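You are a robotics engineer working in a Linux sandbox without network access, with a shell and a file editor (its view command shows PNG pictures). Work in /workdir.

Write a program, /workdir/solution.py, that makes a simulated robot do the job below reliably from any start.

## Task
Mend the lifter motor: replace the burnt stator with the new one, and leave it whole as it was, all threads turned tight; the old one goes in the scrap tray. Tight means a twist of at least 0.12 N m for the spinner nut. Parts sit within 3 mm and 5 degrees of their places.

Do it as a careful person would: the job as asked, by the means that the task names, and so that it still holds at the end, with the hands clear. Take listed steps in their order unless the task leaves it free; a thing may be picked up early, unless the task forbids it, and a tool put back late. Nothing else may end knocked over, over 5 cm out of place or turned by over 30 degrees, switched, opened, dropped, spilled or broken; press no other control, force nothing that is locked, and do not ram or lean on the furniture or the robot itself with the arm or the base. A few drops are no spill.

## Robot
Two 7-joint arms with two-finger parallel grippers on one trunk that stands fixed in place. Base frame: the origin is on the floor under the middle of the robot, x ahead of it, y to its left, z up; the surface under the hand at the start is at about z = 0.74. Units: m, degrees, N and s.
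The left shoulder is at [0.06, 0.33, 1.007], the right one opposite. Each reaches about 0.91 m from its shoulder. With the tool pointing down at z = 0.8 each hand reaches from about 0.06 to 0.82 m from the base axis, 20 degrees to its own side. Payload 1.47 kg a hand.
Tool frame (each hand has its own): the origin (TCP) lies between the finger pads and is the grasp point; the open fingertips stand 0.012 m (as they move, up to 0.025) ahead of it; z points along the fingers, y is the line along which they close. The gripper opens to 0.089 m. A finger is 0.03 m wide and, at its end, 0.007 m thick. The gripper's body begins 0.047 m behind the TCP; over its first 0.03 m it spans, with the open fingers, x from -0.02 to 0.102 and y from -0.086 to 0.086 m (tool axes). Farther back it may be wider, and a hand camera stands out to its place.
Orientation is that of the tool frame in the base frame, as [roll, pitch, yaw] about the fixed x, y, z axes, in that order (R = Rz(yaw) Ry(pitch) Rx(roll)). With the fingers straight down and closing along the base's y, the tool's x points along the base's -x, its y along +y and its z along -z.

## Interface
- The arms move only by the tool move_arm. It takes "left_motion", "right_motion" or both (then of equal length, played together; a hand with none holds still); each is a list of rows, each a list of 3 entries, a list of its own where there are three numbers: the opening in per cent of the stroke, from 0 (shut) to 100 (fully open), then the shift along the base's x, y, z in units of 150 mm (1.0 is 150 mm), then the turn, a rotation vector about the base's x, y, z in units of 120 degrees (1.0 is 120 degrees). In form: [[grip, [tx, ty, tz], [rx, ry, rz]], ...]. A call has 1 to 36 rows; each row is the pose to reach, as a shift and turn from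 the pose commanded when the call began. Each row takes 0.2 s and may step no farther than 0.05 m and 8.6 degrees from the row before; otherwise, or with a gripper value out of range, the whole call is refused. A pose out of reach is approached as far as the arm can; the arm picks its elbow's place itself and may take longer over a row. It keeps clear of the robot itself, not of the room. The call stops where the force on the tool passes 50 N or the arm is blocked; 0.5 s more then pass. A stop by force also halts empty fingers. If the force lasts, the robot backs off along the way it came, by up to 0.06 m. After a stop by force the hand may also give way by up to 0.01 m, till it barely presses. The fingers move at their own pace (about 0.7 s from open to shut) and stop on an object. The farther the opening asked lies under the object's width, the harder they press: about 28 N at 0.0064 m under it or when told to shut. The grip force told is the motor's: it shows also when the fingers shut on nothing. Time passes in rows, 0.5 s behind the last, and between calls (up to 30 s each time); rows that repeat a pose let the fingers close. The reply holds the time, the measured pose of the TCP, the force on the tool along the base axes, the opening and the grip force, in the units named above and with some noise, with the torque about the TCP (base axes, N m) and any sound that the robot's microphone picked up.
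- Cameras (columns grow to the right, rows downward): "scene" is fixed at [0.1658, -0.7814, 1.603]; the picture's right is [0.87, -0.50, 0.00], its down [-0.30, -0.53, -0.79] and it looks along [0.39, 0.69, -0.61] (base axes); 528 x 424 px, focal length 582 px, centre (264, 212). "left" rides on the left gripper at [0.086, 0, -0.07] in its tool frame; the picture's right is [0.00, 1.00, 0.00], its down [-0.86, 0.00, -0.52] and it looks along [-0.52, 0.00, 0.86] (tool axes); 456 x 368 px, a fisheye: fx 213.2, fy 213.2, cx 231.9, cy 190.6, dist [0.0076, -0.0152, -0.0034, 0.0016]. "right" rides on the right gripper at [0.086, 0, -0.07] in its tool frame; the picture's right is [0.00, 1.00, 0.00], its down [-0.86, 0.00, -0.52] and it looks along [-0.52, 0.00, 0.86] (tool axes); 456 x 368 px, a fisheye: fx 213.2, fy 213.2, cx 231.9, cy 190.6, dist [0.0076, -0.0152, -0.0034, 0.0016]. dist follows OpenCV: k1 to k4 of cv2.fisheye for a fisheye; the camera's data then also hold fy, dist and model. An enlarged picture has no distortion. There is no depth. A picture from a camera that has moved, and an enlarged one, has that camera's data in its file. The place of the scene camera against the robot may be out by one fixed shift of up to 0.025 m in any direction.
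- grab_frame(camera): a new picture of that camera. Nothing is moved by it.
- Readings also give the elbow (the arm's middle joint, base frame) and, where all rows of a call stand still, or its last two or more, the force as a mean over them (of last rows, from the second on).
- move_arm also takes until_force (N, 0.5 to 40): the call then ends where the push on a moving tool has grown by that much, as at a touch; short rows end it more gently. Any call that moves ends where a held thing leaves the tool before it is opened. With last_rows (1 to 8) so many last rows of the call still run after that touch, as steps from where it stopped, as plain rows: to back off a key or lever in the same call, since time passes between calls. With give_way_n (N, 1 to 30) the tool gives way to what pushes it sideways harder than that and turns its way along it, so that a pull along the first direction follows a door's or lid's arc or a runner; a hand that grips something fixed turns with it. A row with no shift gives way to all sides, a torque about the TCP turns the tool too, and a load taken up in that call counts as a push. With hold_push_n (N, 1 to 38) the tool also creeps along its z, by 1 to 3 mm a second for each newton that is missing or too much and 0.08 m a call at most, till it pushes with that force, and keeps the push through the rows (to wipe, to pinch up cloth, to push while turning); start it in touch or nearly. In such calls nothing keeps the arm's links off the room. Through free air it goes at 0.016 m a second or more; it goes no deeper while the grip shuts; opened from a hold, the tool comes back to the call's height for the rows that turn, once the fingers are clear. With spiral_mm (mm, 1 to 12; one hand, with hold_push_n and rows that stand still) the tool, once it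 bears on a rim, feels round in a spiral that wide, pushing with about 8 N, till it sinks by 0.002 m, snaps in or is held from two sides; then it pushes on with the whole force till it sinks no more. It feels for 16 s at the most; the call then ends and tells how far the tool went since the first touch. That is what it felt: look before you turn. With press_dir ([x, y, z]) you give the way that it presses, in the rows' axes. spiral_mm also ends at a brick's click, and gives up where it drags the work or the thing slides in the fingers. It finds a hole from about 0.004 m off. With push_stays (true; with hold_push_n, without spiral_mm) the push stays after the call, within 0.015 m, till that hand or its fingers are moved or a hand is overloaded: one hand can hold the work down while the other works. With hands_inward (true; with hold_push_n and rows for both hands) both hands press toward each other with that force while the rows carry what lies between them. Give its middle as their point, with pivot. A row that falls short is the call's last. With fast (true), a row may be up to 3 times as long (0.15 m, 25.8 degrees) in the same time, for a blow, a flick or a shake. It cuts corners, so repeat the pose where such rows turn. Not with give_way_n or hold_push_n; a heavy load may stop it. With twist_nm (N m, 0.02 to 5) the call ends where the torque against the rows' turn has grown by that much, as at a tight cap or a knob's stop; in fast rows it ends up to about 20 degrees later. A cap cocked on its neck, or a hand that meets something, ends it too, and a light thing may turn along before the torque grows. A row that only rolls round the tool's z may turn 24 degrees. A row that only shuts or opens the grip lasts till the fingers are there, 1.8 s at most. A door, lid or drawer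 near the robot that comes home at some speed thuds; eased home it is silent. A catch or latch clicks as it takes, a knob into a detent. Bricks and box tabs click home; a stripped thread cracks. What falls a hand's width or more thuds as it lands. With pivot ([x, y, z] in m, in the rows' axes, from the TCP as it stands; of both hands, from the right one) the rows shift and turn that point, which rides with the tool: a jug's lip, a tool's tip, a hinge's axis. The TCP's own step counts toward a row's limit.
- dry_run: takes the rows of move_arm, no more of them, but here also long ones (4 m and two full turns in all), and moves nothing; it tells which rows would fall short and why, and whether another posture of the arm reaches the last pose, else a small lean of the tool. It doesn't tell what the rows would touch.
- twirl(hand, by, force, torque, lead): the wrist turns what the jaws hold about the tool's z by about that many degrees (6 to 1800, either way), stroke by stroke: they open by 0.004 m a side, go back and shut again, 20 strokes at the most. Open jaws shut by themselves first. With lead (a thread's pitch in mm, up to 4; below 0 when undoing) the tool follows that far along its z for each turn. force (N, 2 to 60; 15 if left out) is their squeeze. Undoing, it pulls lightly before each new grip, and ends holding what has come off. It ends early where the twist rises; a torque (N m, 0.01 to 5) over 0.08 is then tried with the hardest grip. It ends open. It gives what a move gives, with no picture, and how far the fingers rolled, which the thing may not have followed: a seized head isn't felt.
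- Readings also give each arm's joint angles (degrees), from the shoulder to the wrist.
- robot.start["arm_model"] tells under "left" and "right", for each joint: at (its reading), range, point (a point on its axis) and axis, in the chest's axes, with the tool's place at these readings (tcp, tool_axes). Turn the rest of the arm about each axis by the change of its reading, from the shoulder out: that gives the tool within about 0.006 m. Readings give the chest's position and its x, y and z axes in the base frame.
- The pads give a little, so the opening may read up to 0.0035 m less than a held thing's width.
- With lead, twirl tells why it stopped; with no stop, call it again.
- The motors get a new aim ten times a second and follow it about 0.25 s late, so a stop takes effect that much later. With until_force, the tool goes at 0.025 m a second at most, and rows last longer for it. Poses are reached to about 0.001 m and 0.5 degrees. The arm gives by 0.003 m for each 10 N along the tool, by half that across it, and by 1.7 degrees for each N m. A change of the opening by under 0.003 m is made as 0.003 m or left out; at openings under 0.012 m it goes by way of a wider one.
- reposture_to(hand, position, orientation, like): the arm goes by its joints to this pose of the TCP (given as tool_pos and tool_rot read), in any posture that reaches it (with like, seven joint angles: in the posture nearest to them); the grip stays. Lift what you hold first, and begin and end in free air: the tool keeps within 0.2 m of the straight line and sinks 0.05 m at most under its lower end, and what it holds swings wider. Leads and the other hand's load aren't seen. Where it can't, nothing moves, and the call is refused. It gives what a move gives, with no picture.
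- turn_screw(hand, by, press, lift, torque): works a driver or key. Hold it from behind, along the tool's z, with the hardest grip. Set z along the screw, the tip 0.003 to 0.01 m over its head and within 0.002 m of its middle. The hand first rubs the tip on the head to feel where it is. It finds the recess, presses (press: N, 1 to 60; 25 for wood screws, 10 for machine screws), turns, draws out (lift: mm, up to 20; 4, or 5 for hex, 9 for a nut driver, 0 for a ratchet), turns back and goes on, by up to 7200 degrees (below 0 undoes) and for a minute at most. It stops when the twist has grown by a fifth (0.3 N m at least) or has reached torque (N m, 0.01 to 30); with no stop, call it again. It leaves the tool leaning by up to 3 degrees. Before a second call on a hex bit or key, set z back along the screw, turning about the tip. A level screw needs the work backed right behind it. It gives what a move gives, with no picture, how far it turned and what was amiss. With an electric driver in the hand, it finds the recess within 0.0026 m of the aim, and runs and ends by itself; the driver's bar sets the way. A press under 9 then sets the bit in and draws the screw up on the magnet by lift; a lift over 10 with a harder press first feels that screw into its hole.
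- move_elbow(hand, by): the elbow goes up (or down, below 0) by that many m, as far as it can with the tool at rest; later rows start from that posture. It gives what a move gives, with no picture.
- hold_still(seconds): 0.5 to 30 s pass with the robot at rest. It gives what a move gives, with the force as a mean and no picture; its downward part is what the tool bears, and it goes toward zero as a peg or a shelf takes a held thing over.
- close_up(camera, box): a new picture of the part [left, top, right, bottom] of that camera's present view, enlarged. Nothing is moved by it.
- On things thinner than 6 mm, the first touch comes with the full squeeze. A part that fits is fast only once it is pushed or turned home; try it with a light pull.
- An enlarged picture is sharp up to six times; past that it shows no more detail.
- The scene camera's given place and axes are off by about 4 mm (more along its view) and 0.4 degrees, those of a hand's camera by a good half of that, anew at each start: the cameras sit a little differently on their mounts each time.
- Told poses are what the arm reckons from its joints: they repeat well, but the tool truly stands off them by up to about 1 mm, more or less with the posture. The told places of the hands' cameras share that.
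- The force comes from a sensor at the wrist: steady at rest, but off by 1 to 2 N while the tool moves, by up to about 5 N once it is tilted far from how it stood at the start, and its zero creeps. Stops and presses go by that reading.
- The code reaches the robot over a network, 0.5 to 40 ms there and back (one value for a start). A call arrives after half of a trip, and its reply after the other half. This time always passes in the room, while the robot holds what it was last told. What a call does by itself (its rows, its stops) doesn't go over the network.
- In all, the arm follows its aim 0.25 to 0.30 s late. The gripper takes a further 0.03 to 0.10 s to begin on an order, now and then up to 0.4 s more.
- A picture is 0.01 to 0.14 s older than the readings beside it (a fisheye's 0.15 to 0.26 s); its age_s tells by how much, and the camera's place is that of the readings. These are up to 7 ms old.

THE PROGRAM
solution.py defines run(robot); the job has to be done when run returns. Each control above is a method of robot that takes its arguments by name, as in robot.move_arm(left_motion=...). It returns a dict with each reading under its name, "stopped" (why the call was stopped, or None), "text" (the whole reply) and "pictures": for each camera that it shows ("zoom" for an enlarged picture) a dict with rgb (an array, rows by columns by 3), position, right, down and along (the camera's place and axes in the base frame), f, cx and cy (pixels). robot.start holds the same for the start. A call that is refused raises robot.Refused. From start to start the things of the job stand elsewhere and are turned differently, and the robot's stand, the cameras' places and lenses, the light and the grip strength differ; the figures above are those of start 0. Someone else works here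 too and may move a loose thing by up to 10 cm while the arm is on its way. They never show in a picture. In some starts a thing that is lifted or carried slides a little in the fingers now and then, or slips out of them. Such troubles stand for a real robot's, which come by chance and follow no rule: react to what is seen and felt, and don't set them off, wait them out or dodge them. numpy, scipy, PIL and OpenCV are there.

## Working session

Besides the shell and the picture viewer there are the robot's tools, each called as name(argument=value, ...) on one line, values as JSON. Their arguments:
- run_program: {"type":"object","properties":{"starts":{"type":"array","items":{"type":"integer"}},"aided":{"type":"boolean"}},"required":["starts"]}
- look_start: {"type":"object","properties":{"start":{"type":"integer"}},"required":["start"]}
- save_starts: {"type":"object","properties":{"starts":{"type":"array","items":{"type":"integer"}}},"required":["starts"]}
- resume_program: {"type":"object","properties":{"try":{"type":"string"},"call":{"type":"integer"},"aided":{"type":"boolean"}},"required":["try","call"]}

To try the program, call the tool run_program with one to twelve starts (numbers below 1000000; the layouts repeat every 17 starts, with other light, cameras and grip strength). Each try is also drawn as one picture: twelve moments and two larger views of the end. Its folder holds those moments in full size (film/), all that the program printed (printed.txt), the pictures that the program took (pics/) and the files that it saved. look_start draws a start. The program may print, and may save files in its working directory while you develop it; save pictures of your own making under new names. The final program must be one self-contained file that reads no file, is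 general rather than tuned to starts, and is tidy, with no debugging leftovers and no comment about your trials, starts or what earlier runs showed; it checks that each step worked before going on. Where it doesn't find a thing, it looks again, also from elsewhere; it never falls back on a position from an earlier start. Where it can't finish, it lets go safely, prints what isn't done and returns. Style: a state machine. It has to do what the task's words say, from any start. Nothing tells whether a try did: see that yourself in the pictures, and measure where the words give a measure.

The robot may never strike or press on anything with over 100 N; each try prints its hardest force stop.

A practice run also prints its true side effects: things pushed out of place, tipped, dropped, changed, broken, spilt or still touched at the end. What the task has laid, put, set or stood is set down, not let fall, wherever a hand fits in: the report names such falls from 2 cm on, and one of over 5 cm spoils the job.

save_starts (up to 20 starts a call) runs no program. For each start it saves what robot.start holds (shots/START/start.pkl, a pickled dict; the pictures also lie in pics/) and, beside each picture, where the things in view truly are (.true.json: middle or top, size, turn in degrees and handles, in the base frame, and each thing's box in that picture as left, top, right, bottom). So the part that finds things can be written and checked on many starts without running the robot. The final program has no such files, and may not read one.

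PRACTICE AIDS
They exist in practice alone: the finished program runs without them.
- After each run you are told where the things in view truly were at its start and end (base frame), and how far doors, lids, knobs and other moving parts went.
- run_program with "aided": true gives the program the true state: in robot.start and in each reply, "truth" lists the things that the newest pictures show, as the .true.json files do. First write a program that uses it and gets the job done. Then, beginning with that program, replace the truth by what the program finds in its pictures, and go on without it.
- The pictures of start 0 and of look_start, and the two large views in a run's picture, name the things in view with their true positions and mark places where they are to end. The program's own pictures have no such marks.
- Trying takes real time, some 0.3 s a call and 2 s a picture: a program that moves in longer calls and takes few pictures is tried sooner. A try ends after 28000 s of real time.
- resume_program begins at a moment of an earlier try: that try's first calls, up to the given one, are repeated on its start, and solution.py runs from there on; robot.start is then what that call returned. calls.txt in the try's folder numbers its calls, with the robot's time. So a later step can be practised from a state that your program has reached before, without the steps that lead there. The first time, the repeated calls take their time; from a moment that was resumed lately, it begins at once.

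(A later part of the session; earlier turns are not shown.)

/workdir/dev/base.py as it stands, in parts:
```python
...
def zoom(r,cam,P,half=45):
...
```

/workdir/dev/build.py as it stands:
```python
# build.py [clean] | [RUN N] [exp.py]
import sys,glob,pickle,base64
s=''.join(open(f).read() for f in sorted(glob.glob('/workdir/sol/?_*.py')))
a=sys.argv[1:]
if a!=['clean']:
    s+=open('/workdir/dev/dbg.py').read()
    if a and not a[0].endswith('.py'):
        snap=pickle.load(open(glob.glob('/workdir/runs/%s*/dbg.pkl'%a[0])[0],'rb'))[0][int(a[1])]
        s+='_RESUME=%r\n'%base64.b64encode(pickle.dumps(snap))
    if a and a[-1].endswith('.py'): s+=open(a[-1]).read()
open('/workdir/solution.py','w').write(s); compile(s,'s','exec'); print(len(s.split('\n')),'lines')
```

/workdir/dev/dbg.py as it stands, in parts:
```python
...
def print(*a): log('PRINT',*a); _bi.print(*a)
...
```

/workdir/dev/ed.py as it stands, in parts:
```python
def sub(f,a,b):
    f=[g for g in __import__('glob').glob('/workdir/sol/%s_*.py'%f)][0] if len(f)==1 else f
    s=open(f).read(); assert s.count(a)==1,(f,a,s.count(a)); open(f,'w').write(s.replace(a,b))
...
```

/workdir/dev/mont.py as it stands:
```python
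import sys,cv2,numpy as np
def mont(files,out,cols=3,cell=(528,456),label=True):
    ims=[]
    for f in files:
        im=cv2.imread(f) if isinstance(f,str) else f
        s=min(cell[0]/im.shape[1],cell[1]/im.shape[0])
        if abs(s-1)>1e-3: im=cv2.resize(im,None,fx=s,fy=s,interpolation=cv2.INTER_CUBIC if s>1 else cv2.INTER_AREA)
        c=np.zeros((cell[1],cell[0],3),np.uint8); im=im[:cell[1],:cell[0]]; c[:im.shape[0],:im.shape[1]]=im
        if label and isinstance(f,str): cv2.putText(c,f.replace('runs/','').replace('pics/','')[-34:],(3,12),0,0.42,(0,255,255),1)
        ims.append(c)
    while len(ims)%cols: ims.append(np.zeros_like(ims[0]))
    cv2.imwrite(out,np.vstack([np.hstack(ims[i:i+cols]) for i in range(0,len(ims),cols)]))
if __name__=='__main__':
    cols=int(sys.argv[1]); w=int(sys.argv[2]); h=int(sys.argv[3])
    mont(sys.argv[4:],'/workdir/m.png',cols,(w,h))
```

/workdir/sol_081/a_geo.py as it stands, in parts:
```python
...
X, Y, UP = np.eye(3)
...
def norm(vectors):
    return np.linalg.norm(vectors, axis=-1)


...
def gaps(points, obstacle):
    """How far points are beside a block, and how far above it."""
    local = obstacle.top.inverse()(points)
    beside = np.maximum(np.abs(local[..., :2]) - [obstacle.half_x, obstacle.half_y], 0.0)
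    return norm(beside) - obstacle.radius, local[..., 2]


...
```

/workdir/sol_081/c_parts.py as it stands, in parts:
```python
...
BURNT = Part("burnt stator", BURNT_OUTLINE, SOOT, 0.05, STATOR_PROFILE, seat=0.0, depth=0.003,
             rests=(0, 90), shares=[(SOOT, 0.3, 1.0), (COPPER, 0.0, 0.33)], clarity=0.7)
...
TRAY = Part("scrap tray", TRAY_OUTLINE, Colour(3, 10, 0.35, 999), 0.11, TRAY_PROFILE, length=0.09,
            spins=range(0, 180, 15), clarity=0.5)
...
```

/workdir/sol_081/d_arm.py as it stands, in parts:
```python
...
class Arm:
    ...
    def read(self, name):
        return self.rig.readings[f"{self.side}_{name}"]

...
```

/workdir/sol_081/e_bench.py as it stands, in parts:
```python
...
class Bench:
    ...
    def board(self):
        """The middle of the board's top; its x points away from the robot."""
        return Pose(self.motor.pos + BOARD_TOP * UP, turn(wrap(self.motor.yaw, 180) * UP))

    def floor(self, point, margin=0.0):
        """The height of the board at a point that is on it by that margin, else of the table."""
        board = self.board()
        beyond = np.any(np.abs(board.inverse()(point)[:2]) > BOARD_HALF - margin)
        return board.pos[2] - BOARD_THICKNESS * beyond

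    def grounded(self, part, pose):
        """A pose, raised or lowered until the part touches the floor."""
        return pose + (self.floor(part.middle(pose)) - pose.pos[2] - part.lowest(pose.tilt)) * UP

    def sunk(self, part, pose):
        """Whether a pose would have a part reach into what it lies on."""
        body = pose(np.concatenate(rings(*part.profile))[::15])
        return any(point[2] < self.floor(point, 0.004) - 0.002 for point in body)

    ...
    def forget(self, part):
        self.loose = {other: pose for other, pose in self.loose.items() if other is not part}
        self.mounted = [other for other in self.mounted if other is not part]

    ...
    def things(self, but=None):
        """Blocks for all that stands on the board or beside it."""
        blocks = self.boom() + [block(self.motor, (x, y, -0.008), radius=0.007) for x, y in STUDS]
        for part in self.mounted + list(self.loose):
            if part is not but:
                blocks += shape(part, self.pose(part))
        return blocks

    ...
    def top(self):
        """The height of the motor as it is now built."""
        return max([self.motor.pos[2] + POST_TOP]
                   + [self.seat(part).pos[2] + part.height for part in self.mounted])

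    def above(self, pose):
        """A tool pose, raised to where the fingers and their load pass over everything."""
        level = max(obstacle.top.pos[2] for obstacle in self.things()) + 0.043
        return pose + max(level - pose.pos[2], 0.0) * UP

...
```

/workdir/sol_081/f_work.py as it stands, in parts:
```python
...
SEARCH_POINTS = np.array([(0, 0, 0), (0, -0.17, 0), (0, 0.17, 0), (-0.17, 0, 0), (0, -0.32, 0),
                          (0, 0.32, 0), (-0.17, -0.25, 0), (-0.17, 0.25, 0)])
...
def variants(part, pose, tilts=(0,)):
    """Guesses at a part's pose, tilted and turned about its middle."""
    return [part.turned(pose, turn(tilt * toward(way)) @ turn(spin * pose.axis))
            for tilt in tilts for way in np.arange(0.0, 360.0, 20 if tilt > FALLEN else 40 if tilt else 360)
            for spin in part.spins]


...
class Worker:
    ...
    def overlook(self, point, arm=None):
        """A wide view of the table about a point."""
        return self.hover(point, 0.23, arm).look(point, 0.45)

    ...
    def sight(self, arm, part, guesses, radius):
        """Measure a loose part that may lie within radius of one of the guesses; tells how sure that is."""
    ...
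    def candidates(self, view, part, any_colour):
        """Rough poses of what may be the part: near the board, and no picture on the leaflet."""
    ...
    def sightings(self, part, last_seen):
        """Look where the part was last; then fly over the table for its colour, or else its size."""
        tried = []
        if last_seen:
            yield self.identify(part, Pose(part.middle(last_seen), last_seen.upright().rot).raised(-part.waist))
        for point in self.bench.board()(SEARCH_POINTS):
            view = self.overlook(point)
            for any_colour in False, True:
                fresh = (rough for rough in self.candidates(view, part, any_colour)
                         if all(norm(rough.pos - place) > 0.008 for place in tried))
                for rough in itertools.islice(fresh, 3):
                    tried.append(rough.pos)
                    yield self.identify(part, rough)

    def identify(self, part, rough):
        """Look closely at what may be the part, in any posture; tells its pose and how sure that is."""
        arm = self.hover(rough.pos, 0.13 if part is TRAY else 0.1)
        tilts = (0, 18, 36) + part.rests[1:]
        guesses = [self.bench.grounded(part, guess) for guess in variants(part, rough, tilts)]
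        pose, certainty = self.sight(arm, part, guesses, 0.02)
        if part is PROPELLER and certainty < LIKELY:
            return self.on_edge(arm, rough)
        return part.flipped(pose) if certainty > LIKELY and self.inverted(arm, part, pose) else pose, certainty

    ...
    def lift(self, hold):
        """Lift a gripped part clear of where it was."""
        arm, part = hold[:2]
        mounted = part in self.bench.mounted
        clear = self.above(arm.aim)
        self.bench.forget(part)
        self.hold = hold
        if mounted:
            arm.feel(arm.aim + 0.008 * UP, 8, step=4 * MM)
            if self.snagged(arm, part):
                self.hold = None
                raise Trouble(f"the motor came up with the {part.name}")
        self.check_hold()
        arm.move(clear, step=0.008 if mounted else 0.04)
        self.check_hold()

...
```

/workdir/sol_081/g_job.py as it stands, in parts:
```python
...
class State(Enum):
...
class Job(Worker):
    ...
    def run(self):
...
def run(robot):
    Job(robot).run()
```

View /workdir/m.png

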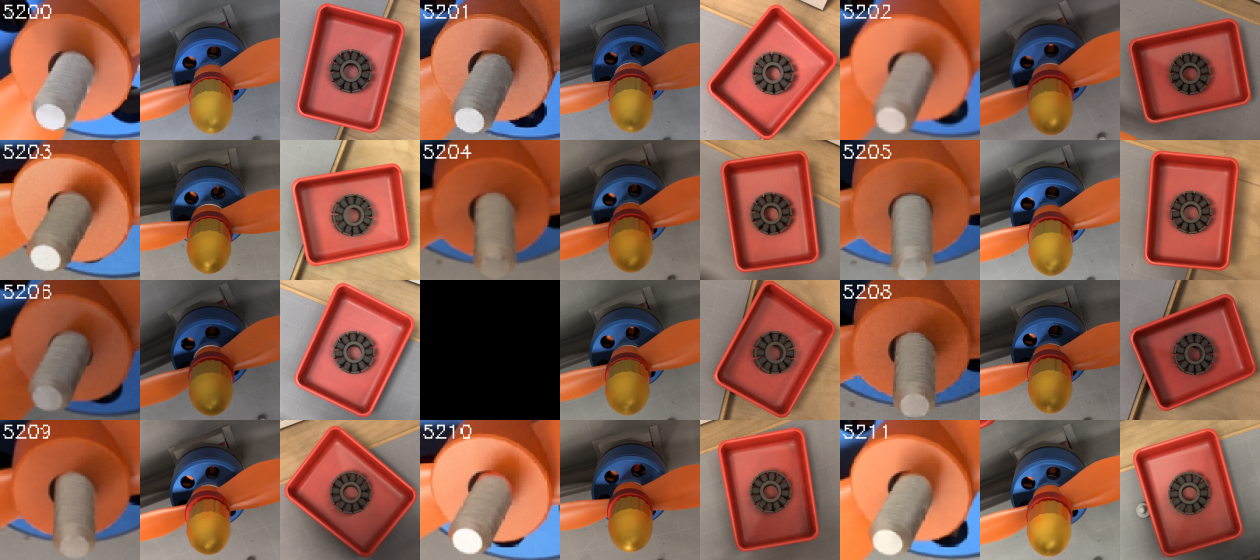

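run_program(starts=[6312,6313,6314,6315,6316,6317,6318,6319,6320,6321,6322,6323])

```text
start 6312: the program ran to its end; ended at 785 s after 294 calls; force stops 0; side effects: none; picture: runs/082_start6312/film.png
truly, at the start (base frame, m): new stator middle [0.776, 0.071, 0.761], turned 101.0 degrees; lifter propeller middle [0.69, 0.08, 0.808], turned -90.0 degrees; propeller washer middle [0.69, 0.08, 0.816], turned -90.0 degrees; motor bell middle [0.69, 0.08, 0.804], turned -90.0 degrees; spinner nut middle [0.69, 0.08, 0.832], turned -90.0 degrees; scrap tray top [0.727, -0.155, 0.753], turned -16.0 degrees; motor boom middle [0.69, 0.146, 0.774], turned -90.0 degrees; motor repair board middle [0.69, 0.08, 0.755], turned -90.0 degrees
truly, at the end (base frame, m): new stator middle [0.69, 0.079, 0.785], turned 90.0 degrees; lifter propeller middle [0.69, 0.079, 0.808], turned -91.0 degrees; propeller washer middle [0.69, 0.079, 0.816], turned -93.0 degrees; motor bell middle [0.69, 0.079, 0.804], turned -90.0 degrees; spinner nut middle [0.69, 0.079, 0.832], turned -59.0 degrees; burnt stator middle [0.728, -0.159, 0.759], turned -44.0 degrees; scrap tray top [0.728, -0.157, 0.753], turned -15.0 degrees; orange crew t-shirt middle [0.449, -0.5, 0.77], its own corners (two of the hem, then the upper outer ends) [[0.371, -0.479, 0.742], [0.437, -0.529, 0.745], [0.436, -0.586, 0.741], [0.393, -0.411, 0.741]], the middle of its top edge [0.547, -0.525, 0.749], 18% lying open; motor boom middle [0.69, 0.145, 0.774], turned -90.0 degrees; scrap tray middle [0.728, -0.159, 0.761], turned -15.0 degrees; video plug middle [0.503, 0.708, 0.746], turned 90.0 degrees; motor repair board middle [0.691, 0.08, 0.755], turned -90.0 degrees
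The motor is mended, and the burnt stator lies in the scrap tray.

start 6313: the program ran to its end; ended at 753 s after 288 calls; force stops 0; side effects: none; picture: runs/082_start6313/film.png
truly, at the start (base frame, m): new stator middle [0.723, 0.141, 0.761], turned 149.0 degrees; lifter propeller middle [0.64, 0.13, 0.808], turned -90.0 degrees; propeller washer middle [0.64, 0.13, 0.816], turned -90.0 degrees; motor bell middle [0.64, 0.13, 0.804], turned -90.0 degrees; spinner nut middle [0.64, 0.13, 0.832], turned -90.0 degrees; scrap tray top [0.67, -0.109, 0.753], turned 133.0 degrees; motor boom middle [0.64, 0.196, 0.774], turned -90.0 degrees; scrap tray middle [0.67, -0.11, 0.761], turned 133.0 degrees
truly, at the end (base frame, m): new stator middle [0.64, 0.131, 0.785], turned 120.0 degrees; lifter propeller middle [0.641, 0.131, 0.808], turned -89.0 degrees; propeller washer middle [0.64, 0.131, 0.816], turned -83.0 degrees; motor bell middle [0.64, 0.131, 0.804], turned -89.0 degrees; spinner nut middle [0.64, 0.131, 0.832], turned -90.0 degrees; burnt stator middle [0.671, -0.112, 0.76], turned -78.0 degrees; scrap tray top [0.67, -0.11, 0.753], turned 132.0 degrees; orange crew t-shirt middle [0.399, -0.45, 0.77], its own corners (two of the hem, then the upper outer ends) [[0.321, -0.429, 0.742], [0.387, -0.479, 0.745], [0.386, -0.536, 0.741], [0.343, -0.361, 0.741]], the middle of its top edge [0.497, -0.475, 0.749], 18% lying open; motor boom middle [0.64, 0.196, 0.774], turned -90.0 degrees; motor repair board middle [0.64, 0.13, 0.755], turned -90.0 degrees; scrap tray middle [0.67, -0.112, 0.761], turned 132.0 degrees
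The motor is mended, and the burnt stator lies in the scrap tray.

start 6314: the program ran to its end; ended at 870 s after 338 calls; force stops 0; side effects: none; picture: runs/082_start6314/film.png
truly, at the start (base frame, m): new stator middle [0.745, -0.095, 0.761], turned -43.0 degrees; lifter propeller middle [0.69, 0.08, 0.808], turned -90.0 degrees; propeller washer middle [0.69, 0.08, 0.816], turned -90.0 degrees; motor bell middle [0.69, 0.08, 0.804], turned -90.0 degrees; spinner nut middle [0.69, 0.08, 0.832], turned -90.0 degrees; scrap tray top [0.784, 0.05, 0.758], turned 30.0 degrees; motor boom middle [0.69, 0.146, 0.774], turned -90.0 degrees; motor repair board middle [0.69, 0.08, 0.755], turned -90.0 degrees
truly, at the end (base frame, m): new stator middle [0.691, 0.08, 0.785], turned -31.0 degrees; lifter propeller middle [0.69, 0.079, 0.808], turned -90.0 degrees; propeller washer middle [0.691, 0.08, 0.816], turned -83.0 degrees; motor bell middle [0.69, 0.08, 0.804], turned -91.0 degrees; spinner nut middle [0.69, 0.08, 0.832], turned 170.0 degrees; burnt stator middle [0.785, 0.05, 0.765], turned -138.0 degrees; scrap tray top [0.784, 0.05, 0.758], turned 30.0 degrees; orange crew t-shirt middle [0.449, -0.5, 0.77], its own corners (two of the hem, then the upper outer ends) [[0.371, -0.479, 0.742], [0.437, -0.529, 0.745], [0.436, -0.586, 0.741], [0.393, -0.411, 0.741]], the middle of its top edge [0.547, -0.525, 0.749], 18% lying open; motor boom middle [0.69, 0.145, 0.774], turned -90.0 degrees; motor repair board middle [0.69, 0.08, 0.755], turned -90.0 degrees; video plug middle [0.503, 0.708, 0.746], turned 90.0 degrees
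Setback while trying to lay the burnt stator in the scrap tray: the left arm stopped in row 7 (left hand): the held thing left the tool; the commanded pose is now the measured one.
The motor is mended, and the burnt stator lies in the scrap tray.

start 6315: the program ran to its end; ended at 801 s after 338 calls; force stops 0; side effects: none; picture: runs/082_start6315/film.png
truly, at the start (base frame, m): new stator middle [0.605, 0.034, 0.761], turned -66.0 degrees; lifter propeller middle [0.64, 0.18, 0.808], turned -90.0 degrees; propeller washer middle [0.64, 0.18, 0.816], turned -90.0 degrees; motor bell middle [0.64, 0.18, 0.804], turned -90.0 degrees; spinner nut middle [0.64, 0.18, 0.832], turned -90.0 degrees; scrap tray top [0.713, 0.096, 0.758], turned 170.0 degrees; scrap tray middle [0.713, 0.096, 0.766], turned 170.0 degrees; motor repair board middle [0.64, 0.18, 0.755], turned -90.0 degrees; motor boom middle [0.64, 0.245, 0.774], turned -90.0 degrees; orange crew t-shirt middle [0.398, -0.4, 0.77], its own corners (two of the hem, then the upper outer ends) [[0.321, -0.379, 0.742], [0.387, -0.429, 0.745], [0.386, -0.486, 0.741], [0.343, -0.311, 0.741]], the middle of its top edge [0.497, -0.425, 0.749], 18% lying open
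truly, at the end (base frame, m): new stator middle [0.641, 0.181, 0.785], turned -60.0 degrees; lifter propeller middle [0.641, 0.181, 0.808], turned -90.0 degrees; motor bell middle [0.64, 0.18, 0.804], turned -90.0 degrees; spinner nut middle [0.64, 0.18, 0.832], turned -77.0 degrees; burnt stator middle [0.712, 0.096, 0.765], turned -174.0 degrees; scrap tray top [0.714, 0.096, 0.758], turned 170.0 degrees; orange crew t-shirt middle [0.398, -0.4, 0.77], its own corners (two of the hem, then the upper outer ends) [[0.321, -0.379, 0.742], [0.387, -0.429, 0.745], [0.386, -0.486, 0.741], [0.343, -0.311, 0.741]], the middle of its top edge [0.497, -0.425, 0.749], 18% lying open; motor boom middle [0.64, 0.246, 0.774], turned -90.0 degrees; motor repair board middle [0.641, 0.18, 0.755], turned -90.0 degrees; scrap tray middle [0.714, 0.096, 0.766], turned 170.0 degrees
The motor is mended, and the burnt stator lies in the scrap tray.

start 6316: the program ran to its end; ended at 863 s after 341 calls; force stops 0; side effects: none; picture: runs/082_start6316/film.png
truly, at the start (base frame, m): new stator middle [0.689, -0.152, 0.747], turned 95.0 degrees; lifter propeller middle [0.64, 0.08, 0.808], turned -90.0 degrees; propeller washer middle [0.64, 0.08, 0.816], turned -90.0 degrees; motor bell middle [0.64, 0.08, 0.804], turned -90.0 degrees; spinner nut middle [0.64, 0.08, 0.832], turned -90.0 degrees; scrap tray top [0.728, 0.124, 0.758], turned 179.0 degrees; motor boom middle [0.64, 0.146, 0.774], turned -90.0 degrees; motor repair board middle [0.64, 0.08, 0.755], turned -90.0 degrees; orange crew t-shirt middle [0.399, -0.5, 0.77], its own corners (two of the hem, then the upper outer ends) [[0.321, -0.479, 0.742], [0.387, -0.529, 0.745], [0.386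, -0.586, 0.741], [0.343, -0.411, 0.741]], the middle of its top edge [0.497, -0.525, 0.749], 18% lying open; scrap tray middle [0.728, 0.124, 0.766], turned 179.0 degrees
truly, at the end (base frame, m): new stator middle [0.641, 0.081, 0.785], turned 30.0 degrees; lifter propeller middle [0.641, 0.08, 0.808], turned -90.0 degrees; propeller washer middle [0.641, 0.081, 0.816], turned -98.0 degrees; motor bell middle [0.641, 0.081, 0.804], turned -90.0 degrees; spinner nut middle [0.641, 0.081, 0.832], turned -43.0 degrees; burnt stator middle [0.729, 0.123, 0.765], turned -166.0 degrees; scrap tray top [0.728, 0.124, 0.758], turned 179.0 degrees; orange crew t-shirt middle [0.399, -0.5, 0.77], its own corners (two of the hem, then the upper outer ends) [[0.321, -0.479, 0.742], [0.387, -0.529, 0.745], [0.386, -0.586, 0.741], [0.343, -0.411, 0.741]], the middle of its top edge [0.497, -0.525, 0.749], 18% lying open; motor boom middle [0.64, 0.146, 0.774], turned -90.0 degrees; motor repair board middle [0.641, 0.08, 0.755], turned -90.0 degrees; scrap tray middle [0.728, 0.124, 0.766], turned 179.0 degrees; video plug middle [0.453, 0.708, 0.746], turned 90.0 degrees
Setback while trying to fit the propeller: the propeller is no longer where it was.
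Setback while trying to fit the spinner nut: the left arm stopped in row 5 (left hand): the held thing left the tool; the commanded pose is now the measured one.
The motor is mended, and the burnt stator lies in the scrap tray.

start 6317: the program ran to its end; ended at 776 s after 288 calls; force stops 0; side effects: none; picture: runs/082_start6317/film.png
truly, at the start (base frame, m): new stator middle [0.664, -0.051, 0.761], turned 103.0 degrees; lifter propeller middle [0.69, 0.08, 0.808], turned -90.0 degrees; propeller washer middle [0.69, 0.08, 0.816], turned -90.0 degrees; motor bell middle [0.69, 0.08, 0.804], turned -90.0 degrees; spinner nut middle [0.69, 0.08, 0.832], turned -90.0 degrees; scrap tray top [0.781, 0.115, 0.758], turned -143.0 degrees; motor boom middle [0.69, 0.146, 0.774], turned -90.0 degrees
truly, at the end (base frame, m): new stator middle [0.69, 0.079, 0.785], turned 120.0 degrees; lifter propeller middle [0.69, 0.079, 0.808], turned -90.0 degrees; propeller washer middle [0.69, 0.079, 0.816], turned -83.0 degrees; motor bell middle [0.69, 0.08, 0.804], turned -90.0 degrees; spinner nut middle [0.69, 0.08, 0.832], turned -41.0 degrees; burnt stator middle [0.782, 0.115, 0.765], turned -112.0 degrees; scrap tray top [0.782, 0.115, 0.758], turned -143.0 degrees; orange crew t-shirt middle [0.449, -0.5, 0.77], its own corners (two of the hem, then the upper outer ends) [[0.371, -0.479, 0.742], [0.437, -0.529, 0.745], [0.436, -0.586, 0.741], [0.393, -0.411, 0.741]], the middle of its top edge [0.547, -0.525, 0.749], 18% lying open; motor boom middle [0.69, 0.145, 0.774], turned -90.0 degrees; video plug middle [0.503, 0.708, 0.746], turned 90.0 degrees; motor repair board middle [0.69, 0.08, 0.755], turned -90.0 degrees
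The motor is mended, and the burnt stator lies in the scrap tray.

start 6318: the program ran to its end; ended at 776 s after 287 calls; force stops 0; side effects: none; picture: runs/082_start6318/film.png
truly, at the start (base frame, m): new stator middle [0.715, 0.163, 0.761], turned -23.0 degrees; lifter propeller middle [0.64, 0.18, 0.808], turned -90.0 degrees; propeller washer middle [0.64, 0.18, 0.816], turned -90.0 degrees; motor bell middle [0.64, 0.18, 0.804], turned -90.0 degrees; spinner nut middle [0.64, 0.18, 0.832], turned -90.0 degrees; scrap tray top [0.677, -0.037, 0.756], turned 179.0 degrees; scrap tray middle [0.677, -0.04, 0.763], turned 179.0 degrees; motor boom middle [0.64, 0.246, 0.774], turned -90.0 degrees; orange crew t-shirt middle [0.398, -0.4, 0.77], its own corners (two of the hem, then the upper outer ends) [[0.321, -0.379, 0.742], [0.387, -0.429, 0.745], [0.386, -0.486, 0.741], [0.343, -0.311, 0.741]], the middle of its top edge [0.497, -0.425, 0.749], 18% lying open; motor repair board middle [0.64, 0.18, 0.755], turned -90.0 degrees
truly, at the end (base frame, m): lifter propeller middle [0.641, 0.18, 0.808], turned -90.0 degrees; motor bell middle [0.64, 0.18, 0.804], turned -91.0 degrees; spinner nut middle [0.64, 0.18, 0.832], turned -3.0 degrees; burnt stator middle [0.678, -0.057, 0.757], turned 136.0 degrees; scrap tray top [0.677, -0.04, 0.755], turned 180.0 degrees; orange crew t-shirt middle [0.398, -0.4, 0.77], its own corners (two of the hem, then the upper outer ends) [[0.321, -0.379, 0.742], [0.387, -0.429, 0.745], [0.386, -0.486, 0.741], [0.343, -0.311, 0.741]], the middle of its top edge [0.497, -0.425, 0.749], 18% lying open; motor boom middle [0.64, 0.246, 0.774], turned -90.0 degrees; motor repair board middle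 [0.64, 0.18, 0.755], turned -90.0 degrees; scrap tray middle [0.677, -0.042, 0.762], turned 180.0 degrees
The motor is mended, and the burnt stator lies in the scrap tray.

start 6319: the program ran to its end; ended at 2319 s after 1377 calls; force stops 0; side effects: none; picture: runs/082_start6319/film.png
truly, at the start (base frame, m): new stator middle [0.737, 0.085, 0.761], turned 35.0 degrees; lifter propeller middle [0.64, 0.13, 0.808], turned -90.0 degrees; propeller washer middle [0.64, 0.13, 0.816], turned -90.0 degrees; motor bell middle [0.64, 0.13, 0.804], turned -90.0 degrees; spinner nut middle [0.64, 0.13, 0.832], turned -90.0 degrees; burnt stator middle [0.64, 0.13, 0.785], turned -90.0 degrees; scrap tray top [0.644, -0.098, 0.754], turned -176.0 degrees; motor boom middle [0.64, 0.195, 0.774], turned -90.0 degrees; scrap tray middle [0.644, -0.1, 0.761], turned -176.0 degrees; motor repair board middle [0.64, 0.13, 0.755], turned -90.0 degrees; orange crew t-shirt middle [0.398, -0.45, 0.77], its own corners (two of the hem, then the upper outer ends) [[0.321, -0.429, 0.742], [0.387, -0.479, 0.745], [0.386, -0.536, 0.741], [0.343, -0.361, 0.741]], the middle of its top edge [0.497, -0.475, 0.749], 18% lying open; motor repair leaflet middle [0.918, 0.13, 0.873], turned -89.0 degrees
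truly, at the end (base frame, m): new stator middle [0.738, 0.085, 0.761], turned 35.0 degrees; lifter propeller middle [0.641, 0.02, 0.759], turned 1.0 degrees; propeller washer middle [0.571, 0.25, 0.757], turned -68.0 degrees; motor bell middle [0.711, 0.16, 0.777], turned -90.0 degrees; spinner nut middle [0.57, 0.071, 0.766], turned -64.0 degrees; burnt stator middle [0.643, 0.13, 0.796], turned -93.0 degrees; scrap tray top [0.644, -0.099, 0.753], turned -177.0 degrees; orange crew t-shirt middle [0.398, -0.45, 0.77], its own corners (two of the hem, then the upper outer ends) [[0.321, -0.429, 0.742], [0.387, -0.479, 0.745], [0.386, -0.536, 0.741], [0.343, -0.361, 0.741]], the middle of its top edge [0.497, -0.475, 0.749], 18% lying open; motor boom middle [0.641, 0.196, 0.774], turned -90.0 degrees; motor repair board middle [0.641, 0.13, 0.755], turned -90.0 degrees; scrap tray middle [0.644, -0.101, 0.761], turned -177.0 degrees
Setback while trying to pull off the bell: the bell slipped out of the fingers.
Setback while trying to lay the burnt stator in the scrap tray: the right arm stopped in row 7 (right hand): the held thing left the tool; the commanded pose is now the measured one.
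Setback while trying to find the burnt stator: the burnt stator is nowhere to be seen.
Setback while trying to find the burnt stator: the burnt stator is nowhere to be seen.
Setback while trying to find the burnt stator: the burnt stator is nowhere to be seen.
Setback while trying to find the burnt stator: the burnt stator is nowhere to be seen.
Setback while trying to find the burnt stator: the burnt stator is nowhere to be seen.
Setback while trying to find the burnt stator: the burnt stator is nowhere to be seen.
Setback while trying to find the burnt stator: the burnt stator is nowhere to be seen.
Setback while trying to find the burnt stator: the burnt stator is nowhere to be seen.
Not done: could not find the burnt stator, nor do what follows.

start 6320: the program ran to its end; ended at 777 s after 291 calls; force stops 0; side effects: none; picture: runs/082_start6320/film.png
truly, at the start (base frame, m): new stator middle [0.682, -0.142, 0.755], turned 50.0 degrees; lifter propeller middle [0.69, 0.08, 0.808], turned -90.0 degrees; propeller washer middle [0.69, 0.08, 0.816], turned -90.0 degrees; motor bell middle [0.69, 0.08, 0.804], turned -90.0 degrees; spinner nut middle [0.69, 0.08, 0.832], turned -90.0 degrees; scrap tray top [0.769, -0.013, 0.758], turned 41.0 degrees; motor boom middle [0.69, 0.145, 0.774], turned -90.0 degrees; motor repair board middle [0.69, 0.08, 0.755], turned -90.0 degrees
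truly, at the end (base frame, m): new stator middle [0.691, 0.079, 0.785], turned 180.0 degrees; lifter propeller middle [0.691, 0.079, 0.808], turned -90.0 degrees; propeller washer middle [0.691, 0.079, 0.816], turned -83.0 degrees; motor bell middle [0.69, 0.08, 0.804], turned -90.0 degrees; spinner nut middle [0.69, 0.08, 0.832], turned -161.0 degrees; burnt stator middle [0.769, -0.014, 0.765], turned -109.0 degrees; scrap tray top [0.769, -0.013, 0.758], turned 41.0 degrees; orange crew t-shirt middle [0.448, -0.5, 0.77], its own corners (two of the hem, then the upper outer ends) [[0.371, -0.479, 0.742], [0.437, -0.529, 0.745], [0.436, -0.586, 0.741], [0.393, -0.411, 0.741]], the middle of its top edge [0.547, -0.525, 0.749], 18% lying open; motor boom middle [0.69, 0.145, 0.774], turned -90.0 degrees; motor repair board middle [0.69, 0.08, 0.755], turned -90.0 degrees; video plug middle [0.504, 0.708, 0.746], turned 90.0 degrees
Setback while trying to unscrew the spinner nut: the left arm stopped in row 9 (left hand): the held thing left the tool; the commanded pose is now the measured one.
The motor is mended, and the burnt stator lies in the scrap tray.

start 6321: the program ran to its end; ended at 771 s after 290 calls; force stops 0; side effects: none; picture: runs/082_start6321/film.png
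truly, at the start (base frame, m): new stator middle [0.777, 0.205, 0.761], turned -26.0 degrees; lifter propeller middle [0.69, 0.18, 0.808], turned -90.0 degrees; propeller washer middle [0.69, 0.18, 0.816], turned -90.0 degrees; motor bell middle [0.69, 0.18, 0.804], turned -90.0 degrees; spinner nut middle [0.69, 0.18, 0.832], turned -90.0 degrees; scrap tray top [0.703, 0.013, 0.758], turned 84.0 degrees; orange crew t-shirt middle [0.448, -0.4, 0.77], its own corners (two of the hem, then the upper outer ends) [[0.371, -0.379, 0.742], [0.437, -0.429, 0.745], [0.436, -0.486, 0.741], [0.393, -0.311, 0.741]], the middle of its top edge [0.547, -0.425, 0.749], 18% lying open; scrap tray middle [0.703, 0.013, 0.766], turned 84.0 degrees; motor boom middle [0.69, 0.245, 0.774], turned -90.0 degrees; motor repair board middle [0.69, 0.18, 0.755], turned -90.0 degrees
truly, at the end (base frame, m): new stator middle [0.691, 0.18, 0.785], turned -31.0 degrees; lifter propeller middle [0.691, 0.18, 0.808], turned -89.0 degrees; propeller washer middle [0.69, 0.18, 0.816], turned -82.0 degrees; motor bell middle [0.69, 0.18, 0.804], turned -90.0 degrees; spinner nut middle [0.69, 0.18, 0.832], turned -84.0 degrees; burnt stator middle [0.704, 0.012, 0.765], turned -81.0 degrees; scrap tray top [0.703, 0.013, 0.758], turned 84.0 degrees; orange crew t-shirt middle [0.448, -0.4, 0.77], its own corners (two of the hem, then the upper outer ends) [[0.371, -0.379, 0.742], [0.437, -0.429, 0.745], [0.436, -0.486, 0.741], [0.393, -0.311, 0.741]], the middle of its top edge [0.547, -0.425, 0.749], 18% lying open; motor boom middle [0.69, 0.246, 0.774], turned -90.0 degrees; motor repair board middle [0.69, 0.18, 0.755], turned -90.0 degrees
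The motor is mended, and the burnt stator lies in the scrap tray.

start 6322: the program ran to its end; ended at 797 s after 297 calls; force stops 0; side effects: none; picture: runs/082_start6322/film.png
truly, at the start (base frame, m): new stator middle [0.596, -0.008, 0.761], turned -161.0 degrees; lifter propeller middle [0.64, 0.08, 0.808], turned -90.0 degrees; propeller washer middle [0.64, 0.08, 0.816], turned -90.0 degrees; motor bell middle [0.64, 0.08, 0.804], turned -90.0 degrees; spinner nut middle [0.64, 0.08, 0.832], turned -90.0 degrees; scrap tray top [0.598, -0.117, 0.758], turned 8.0 degrees; motor boom middle [0.64, 0.145, 0.774], turned -90.0 degrees; scrap tray middle [0.598, -0.117, 0.766], turned 8.0 degrees; motor repair board middle [0.64, 0.08, 0.755], turned -90.0 degrees
truly, at the end (base frame, m): new stator middle [0.641, 0.08, 0.785], turned -120.0 degrees; lifter propeller middle [0.641, 0.08, 0.808], turned -89.0 degrees; propeller washer middle [0.64, 0.08, 0.816], turned 178.0 degrees; motor bell middle [0.641, 0.08, 0.804], turned -90.0 degrees; spinner nut middle [0.641, 0.08, 0.832], turned 20.0 degrees; burnt stator middle [0.599, -0.117, 0.765], turned -142.0 degrees; scrap tray top [0.598, -0.117, 0.758], turned 8.0 degrees; orange crew t-shirt middle [0.398, -0.5, 0.77], its own corners (two of the hem, then the upper outer ends) [[0.321, -0.479, 0.742], [0.387, -0.529, 0.745], [0.386, -0.586, 0.741], [0.343, -0.411, 0.741]], the middle of its top edge [0.497, -0.525, 0.749], 18% lying open; motor boom middle [0.64, 0.146, 0.774], turned -90.0 degrees; scrap tray middle [0.598, -0.117, 0.766], turned 8.0 degrees; motor repair board middle [0.641, 0.08, 0.755], turned -90.0 degrees; video plug middle [0.454, 0.708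, 0.746], turned 90.0 degrees
Setback while trying to lift off the washer: the left arm stopped in row 6 (left hand): the held thing left the tool; the commanded pose is now the measured one.
The motor is mended, and the burnt stator lies in the scrap tray.

start 6323: the program ran to its end; ended at 785 s after 292 calls; force stops 0; side effects: none; picture: runs/082_start6323/film.png
truly, at the start (base frame, m): new stator middle [0.641, 0.005, 0.761], turned -170.0 degrees; lifter propeller middle [0.64, 0.13, 0.808], turned -90.0 degrees; propeller washer middle [0.64, 0.13, 0.816], turned -90.0 degrees; motor bell middle [0.64, 0.13, 0.804], turned -90.0 degrees; spinner nut middle [0.64, 0.13, 0.832], turned -90.0 degrees; scrap tray top [0.734, -0.065, 0.758], turned -19.0 degrees; motor boom middle [0.64, 0.195, 0.774], turned -90.0 degrees; motor repair board middle [0.64, 0.13, 0.755], turned -90.0 degrees; scrap tray middle [0.734, -0.065, 0.766], turned -19.0 degrees; orange crew t-shirt middle [0.398, -0.45, 0.77], its own corners (two of the hem, then the upper outer ends) [[0.321, -0.429, 0.742], [0.387, -0.479, 0.745], [0.386, -0.536, 0.741], [0.343, -0.361, 0.741]], the middle of its top edge [0.497, -0.475, 0.749], 18% lying open
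truly, at the end (base frame, m): lifter propeller middle [0.641, 0.13, 0.808], turned -90.0 degrees; propeller washer middle [0.64, 0.13, 0.816], turned -81.0 degrees; motor bell middle [0.64, 0.13, 0.804], turned -90.0 degrees; spinner nut middle [0.64, 0.13, 0.832], turned -66.0 degrees; burnt stator middle [0.734, -0.065, 0.765], turned -49.0 degrees; scrap tray top [0.734, -0.065, 0.758], turned -19.0 degrees; orange crew t-shirt middle [0.398, -0.45, 0.77], its own corners (two of the hem, then the upper outer ends) [[0.321, -0.429, 0.742], [0.387, -0.479, 0.745], [0.386, -0.536, 0.741], [0.343, -0.361, 0.741]], the middle of its top edge [0.497, -0.475, 0.749], 18% lying open; motor boom middle [0.64, 0.195, 0.774], turned -90.0 degrees; motor repair board middle [0.641, 0.13, 0.755], turned -90.0 degrees
The motor is mended, and the burnt stator lies in the scrap tray.
```

```bash
cd /workdir && python - <<'EOF'
import glob
d='runs/082_start6319'
L=open(d+'/calls.txt').read().split('\n')
calls=[int(l.split()[0]) for l in L if 'close_up' in l]
P=dict(zip(calls,sorted(glob.glob(d+'/pics/*zoom.png'))))
print([ (l.split()[0],l.split()[1],l.split()[-1][:5]) for l in L[120:175]])
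sel=[P[c] for c in calls if 128<=c<=200][:20]
print([c for c in calls if 128<=c<=200][:20])
import subprocess; subprocess.run(['python','dev/mont.py','5','256','256']+sel)
EOF
```

```text
[('121', '370.4', 'move_'), ('122', '371.7', 'move_'), ('123', '375.8', 'move_'), ('124', '375.8', 'close'), ('125', '377.4', 'move_'), ('126', '383.2', 'move_'), ('127', '384.8', 'move_'), ('128', '389.6', 'move_'), ('129', '391.3', 'move_'), ('130', '393.5', 'move_'), ('131', '395.1', 'move_'), ('132', '396.5', 'move_'), ('133', '399.2', 'move_'), ('134', '401.0', 'move_'), ('135', '403.8', 'move_'), ('136', '403.8', 'close'), ('137', '408.3', 'move_'), ('138', '409.9', 'move_'), ('139', '411.4', 'move_'), ('140', '415.6', 'move_'), ('141', '417.8', 'move_'), ('142', '417.9', 'close'), ('143', '420.8', 'move_'), ('144', '424.8', 'move_'), ('145', '424.8', 'close'), ('146', '426.3', 'move_'), ('147', '430.5', 'move_'), ('148', '432.3', 'move_'), ('149', '434.1', 'move_'), ('150', '436.0', 'move_'), ('151', '440.0', 'move_'), ('152', '442.1', 'move_'), ('153', '442.2', 'close'), ('154', '444.5', 'move_'), ('155', '444.5', 'close'), ('156', '446.8', 'move_'), ('157', '446.8', 'close'), ('158', '449.2', 'move_'), ('159', '449.3', 'close'), ('160', '451.2', 'move_'), ('161', '451.3', 'close'), ('162', '453.8', 'move_'), ('163', '453.8', 'close'), ('164', '456.9', 'move_'), ('165', '459.5', 'move_'), ('166', '459.5', 'close'), ('167', '462.1', 'move_'), ('168', '465.1', 'move_'), ('169', '465.1', 'close'), ('170', '467.3', 'move_'), ('171', '467.3', 'close'), ('172', '469.2', 'move_'), ('173', '469.2', 'close'), ('174', '471.9', 'move_'), ('175', '472.0', 'close')]
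[136, 142, 145, 153, 155, 157, 159, 161, 163, 166, 169, 171, 173, 175, 177, 179, 181, 183, 185, 187]
```

View /workdir/m.png

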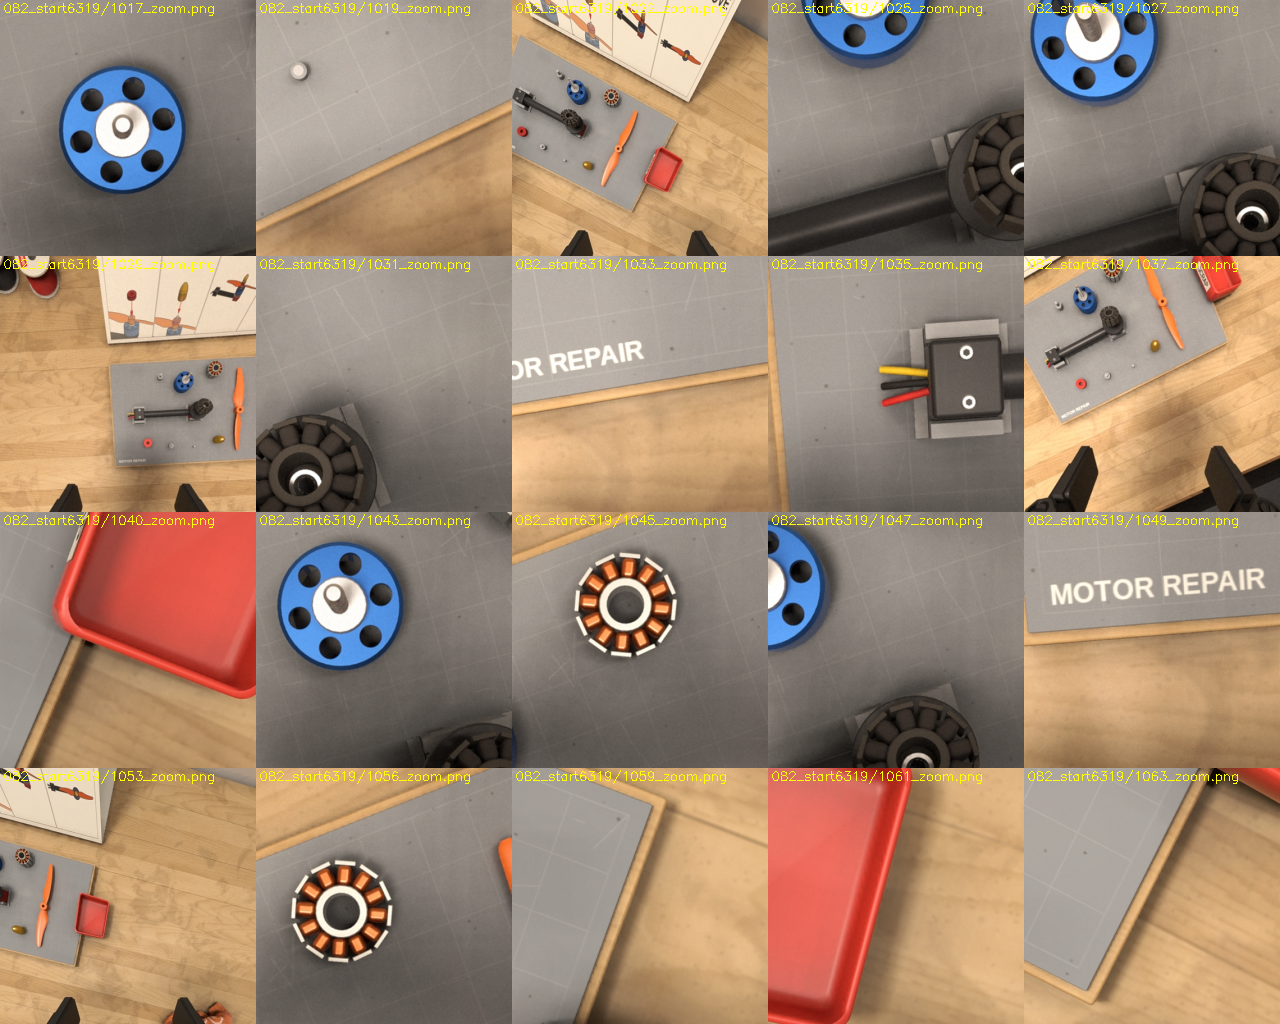

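```bash
cd /workdir && sed -n '/^Block/,$p' sol/a_geo.py; python - <<'EOF'
exec(open('dev/ed.py').read())
sub('e','''    def sunk(self, part, pose):
''','''    def perches(self, point):
        """The heights over the floor at which a part may lie near a point, given what stands there."""
        heights = [thing.top.pos[2] - self.floor(point) for thing in self.things() if gaps(point, thing)[0] < 0.01]
        return np.arange(0.0, max(heights + [0.0]) + 0.004, 0.008)

    def sunk(self, part, pose):
''')
sub('f','''        guesses = [self.bench.grounded(part, guess) for guess in variants(part, rough, tilts)]
        pose, certainty = self.sight(arm, part, guesses, 0.02)
''','''        guesses = [self.bench.grounded(part, guess) + rise * UP
                   for rise in ([0.0] if part is TRAY else self.bench.perches(rough.pos))
                   for guess in variants(part, rough, tilts)]
        pose, certainty = self.sight(arm, part, guesses, 0.02)
''')
sub('f','''        for point in self.bench.board()(SEARCH_POINTS):
            view = self.overlook(point)
            for any_colour in False, True:
                fresh = (rough for rough in self.candidates(view, part, any_colour)
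                         if all(norm(rough.pos - place) > 0.008 for place in tried))
                for rough in itertools.islice(fresh, 3):
                    tried.append(rough.pos)
                    yield self.identify(part, rough)
''','''        for count, point in enumerate(self.bench.board()(SEARCH_POINTS)):
            view = self.overlook(point)
            for any_colour in False, True:
                fresh = (rough for rough in self.candidates(view, part, any_colour)
                         if all(norm(rough.pos - place) > 0.008 for place in tried))
                for rough in itertools.islice(fresh, 3):
                    tried.append(rough.pos)
                    yield self.identify(part, rough)
            if count == 0 and part is not TRAY:  # on the motor itself it may not stand out
                yield self.identify(part, self.bench.board())
''')
sub('f','''        mounted = part in self.bench.mounted
        clear = self.above(arm.aim)
        self.bench.forget(part)
        self.hold = hold
        if mounted:
''','''        threaded = norm((self.bench.pose(part).pos - self.bench.motor.pos)[:2]) < 0.01
        clear = self.above(arm.aim)
        self.bench.forget(part)
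        self.hold = hold
        if threaded:
''')
sub('f','step=0.008 if mounted else 0.04','step=0.008 if threaded else 0.04')
EOF
python dev/build.py
```

```text
Block = namedtuple("Block", "top half_x half_y radius")


def block(frame, middle, half_x=0.0, half_y=0.0, radius=0.0):
    return Block(frame @ Pose(middle), half_x, half_y, radius)


def gaps(points, obstacle):
    """How far points are beside a block, and how far above it."""
    local = obstacle.top.inverse()(points)
    beside = np.maximum(np.abs(local[..., :2]) - [obstacle.half_x, obstacle.half_y], 0.0)
    return norm(beside) - obstacle.radius, local[..., 2]


def clearance(points, blocks):
    """The least distance from the blocks; heights are known well, so they count tenfold."""
    return min(np.maximum(beside, 10 * above).min()
               for beside, above in (gaps(points, obstacle) for obstacle in blocks))


def covered(points, eye, blocks):
    """Whether an eye sees one of the blocks in the direction of each point."""
    rays = points + np.linspace(-0.02, 0.16, 10)[:, None, None] * (eye - points)
    return np.any([(beside < 0.004) & (above < 0.002)
                   for beside, above in (gaps(rays, obstacle) for obstacle in blocks)], axis=(0, 1))
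2060 lines
```

run_program(starts=[6319], aided=true)

```text
start 6319: the program ran to its end; ended at 863 s after 299 calls; force stops 0; side effects: none; picture: runs/083_start6319/film.png
truly, at the start (base frame, m): new stator middle [0.737, 0.085, 0.761], turned 35.0 degrees; lifter propeller middle [0.64, 0.13, 0.808], turned -90.0 degrees; propeller washer middle [0.64, 0.13, 0.816], turned -90.0 degrees; motor bell middle [0.64, 0.13, 0.804], turned -90.0 degrees; spinner nut middle [0.64, 0.13, 0.832], turned -90.0 degrees; burnt stator middle [0.64, 0.13, 0.785], turned -90.0 degrees; scrap tray top [0.644, -0.098, 0.754], turned -176.0 degrees; motor boom middle [0.64, 0.195, 0.774], turned -90.0 degrees; scrap tray middle [0.644, -0.1, 0.761], turned -176.0 degrees; motor repair board middle [0.64, 0.13, 0.755], turned -90.0 degrees; orange crew t-shirt middle [0.398, -0.45, 0.77], its own corners (two of the hem, then the upper outer ends) [[0.321, -0.429, 0.742], [0.387, -0.479, 0.745], [0.386, -0.536, 0.741], [0.343, -0.361, 0.741]], the middle of its top edge [0.497, -0.475, 0.749], 18% lying open; motor repair leaflet middle [0.918, 0.13, 0.873], turned -89.0 degrees
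truly, at the end (base frame, m): new stator middle [0.641, 0.13, 0.785], turned 61.0 degrees; lifter propeller middle [0.641, 0.131, 0.808], turned -89.0 degrees; propeller washer middle [0.641, 0.13, 0.816], turned -82.0 degrees; motor bell middle [0.64, 0.13, 0.804], turned -90.0 degrees; spinner nut middle [0.64, 0.13, 0.832], turned -78.0 degrees; burnt stator middle [0.644, -0.103, 0.759], turned 137.0 degrees; scrap tray top [0.644, -0.101, 0.753], turned -178.0 degrees; orange crew t-shirt middle [0.398, -0.45, 0.77], its own corners (two of the hem, then the upper outer ends) [[0.321, -0.429, 0.742], [0.387, -0.479, 0.745], [0.386, -0.536, 0.741], [0.343, -0.361, 0.741]], the middle of its top edge [0.497, -0.475, 0.749], 18% lying open; motor boom middle [0.64, 0.196, 0.774], turned -90.0 degrees; motor repair board middle [0.641, 0.13, 0.755], turned -90.0 degrees; scrap tray middle [0.644, -0.103, 0.761], turned -178.0 degrees
The motor is mended, and the burnt stator lies in the scrap tray.
```

```bash
cd /workdir && cat > dev/x_lost.py <<'EOF'
def _EXPERIMENT(j):
    for a in j.arms: a.aim=a.pose; a.opening=a.gap
    j.bench.forget(BURNT); j.done.discard(State.REVIEW)
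    fit=j.handlers[State.FIT]
    def f(part): raise SystemExit
    j.handlers[State.FIT]=f
    j.run()
EOF
N=$(grep -E "^STATE.*SCRAP" runs/083_start6319/log.txt | head -1 | cut -d' ' -f2); echo $N; python dev/build.py 083_start6319 $N dev/x_lost.py
```

```text
124
2068 lines
```

resume_program(try="082_start6319", call=132, aided=true)

```text
start 6319: the program ran to its end; ended at 612 s after 118 calls; force stops 0; side effects: none; picture: runs/084_start6319/film.png
truly, at the start (base frame, m): new stator middle [0.737, 0.085, 0.761], turned 35.0 degrees; lifter propeller middle [0.64, 0.13, 0.808], turned -90.0 degrees; propeller washer middle [0.64, 0.13, 0.816], turned -90.0 degrees; motor bell middle [0.64, 0.13, 0.804], turned -90.0 degrees; spinner nut middle [0.64, 0.13, 0.832], turned -90.0 degrees; burnt stator middle [0.64, 0.13, 0.785], turned -90.0 degrees; scrap tray top [0.644, -0.098, 0.754], turned -176.0 degrees; motor boom middle [0.64, 0.195, 0.774], turned -90.0 degrees; scrap tray middle [0.644, -0.1, 0.761], turned -176.0 degrees; motor repair board middle [0.64, 0.13, 0.755], turned -90.0 degrees; orange crew t-shirt middle [0.398, -0.45, 0.77], its own corners (two of the hem, then the upper outer ends) [[0.321, -0.429, 0.742], [0.387, -0.479, 0.745], [0.386, -0.536, 0.741], [0.343, -0.361, 0.741]], the middle of its top edge [0.497, -0.475, 0.749], 18% lying open; motor repair leaflet middle [0.918, 0.13, 0.873], turned -89.0 degrees
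truly, at the end (base frame, m): new stator middle [0.738, 0.085, 0.761], turned 35.0 degrees; lifter propeller middle [0.641, 0.02, 0.759], turned 1.0 degrees; propeller washer middle [0.571, 0.25, 0.757], turned -68.0 degrees; motor bell middle [0.597, 0.083, 0.768], turned 9.0 degrees; spinner nut middle [0.569, 0.07, 0.766], turned -64.0 degrees; burnt stator middle [0.645, -0.101, 0.76], turned -148.0 degrees; scrap tray top [0.644, -0.099, 0.753], turned -177.0 degrees; motor boom middle [0.641, 0.196, 0.774], turned -90.0 degrees; orange crew t-shirt middle [0.398, -0.45, 0.77], its own corners (two of the hem, then the upper outer ends) [[0.321, -0.429, 0.742], [0.387, -0.479, 0.745], [0.386, -0.536, 0.741], [0.343, -0.361, 0.741]], the middle of its top edge [0.497, -0.475, 0.749], 18% lying open; motor repair board middle [0.641, 0.13, 0.755], turned -90.0 degrees; scrap tray middle [0.644, -0.101, 0.761], turned -177.0 degrees; motor repair leaflet middle [0.918, 0.13, 0.873], turned -89.0 degrees
Setback while trying to lay the burnt stator in the scrap tray: the right arm stopped in row 6 (right hand): the held thing left the tool; the commanded pose is now the measured one.
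Traceback (most recent call last):
  File "solution.py", line 2055, in run
    try: _EXPERIMENT(j) if _EXPERIMENT else j.run()
         ~~~~~~~~~~~^^^
  File "solution.py", line 2067, in _EXPERIMENT
    j.run()
    ~~~~~^^
  File "solution.py", line 1704, in run
    self.handlers[state](part)
    ~~~~~~~~~~~~~~~~~~~~^^^^^^
  File "solution.py", line 2065, in f
    def f(part): raise SystemExit
                 ^^^^^^^^^^^^^^^^
SystemExit
```

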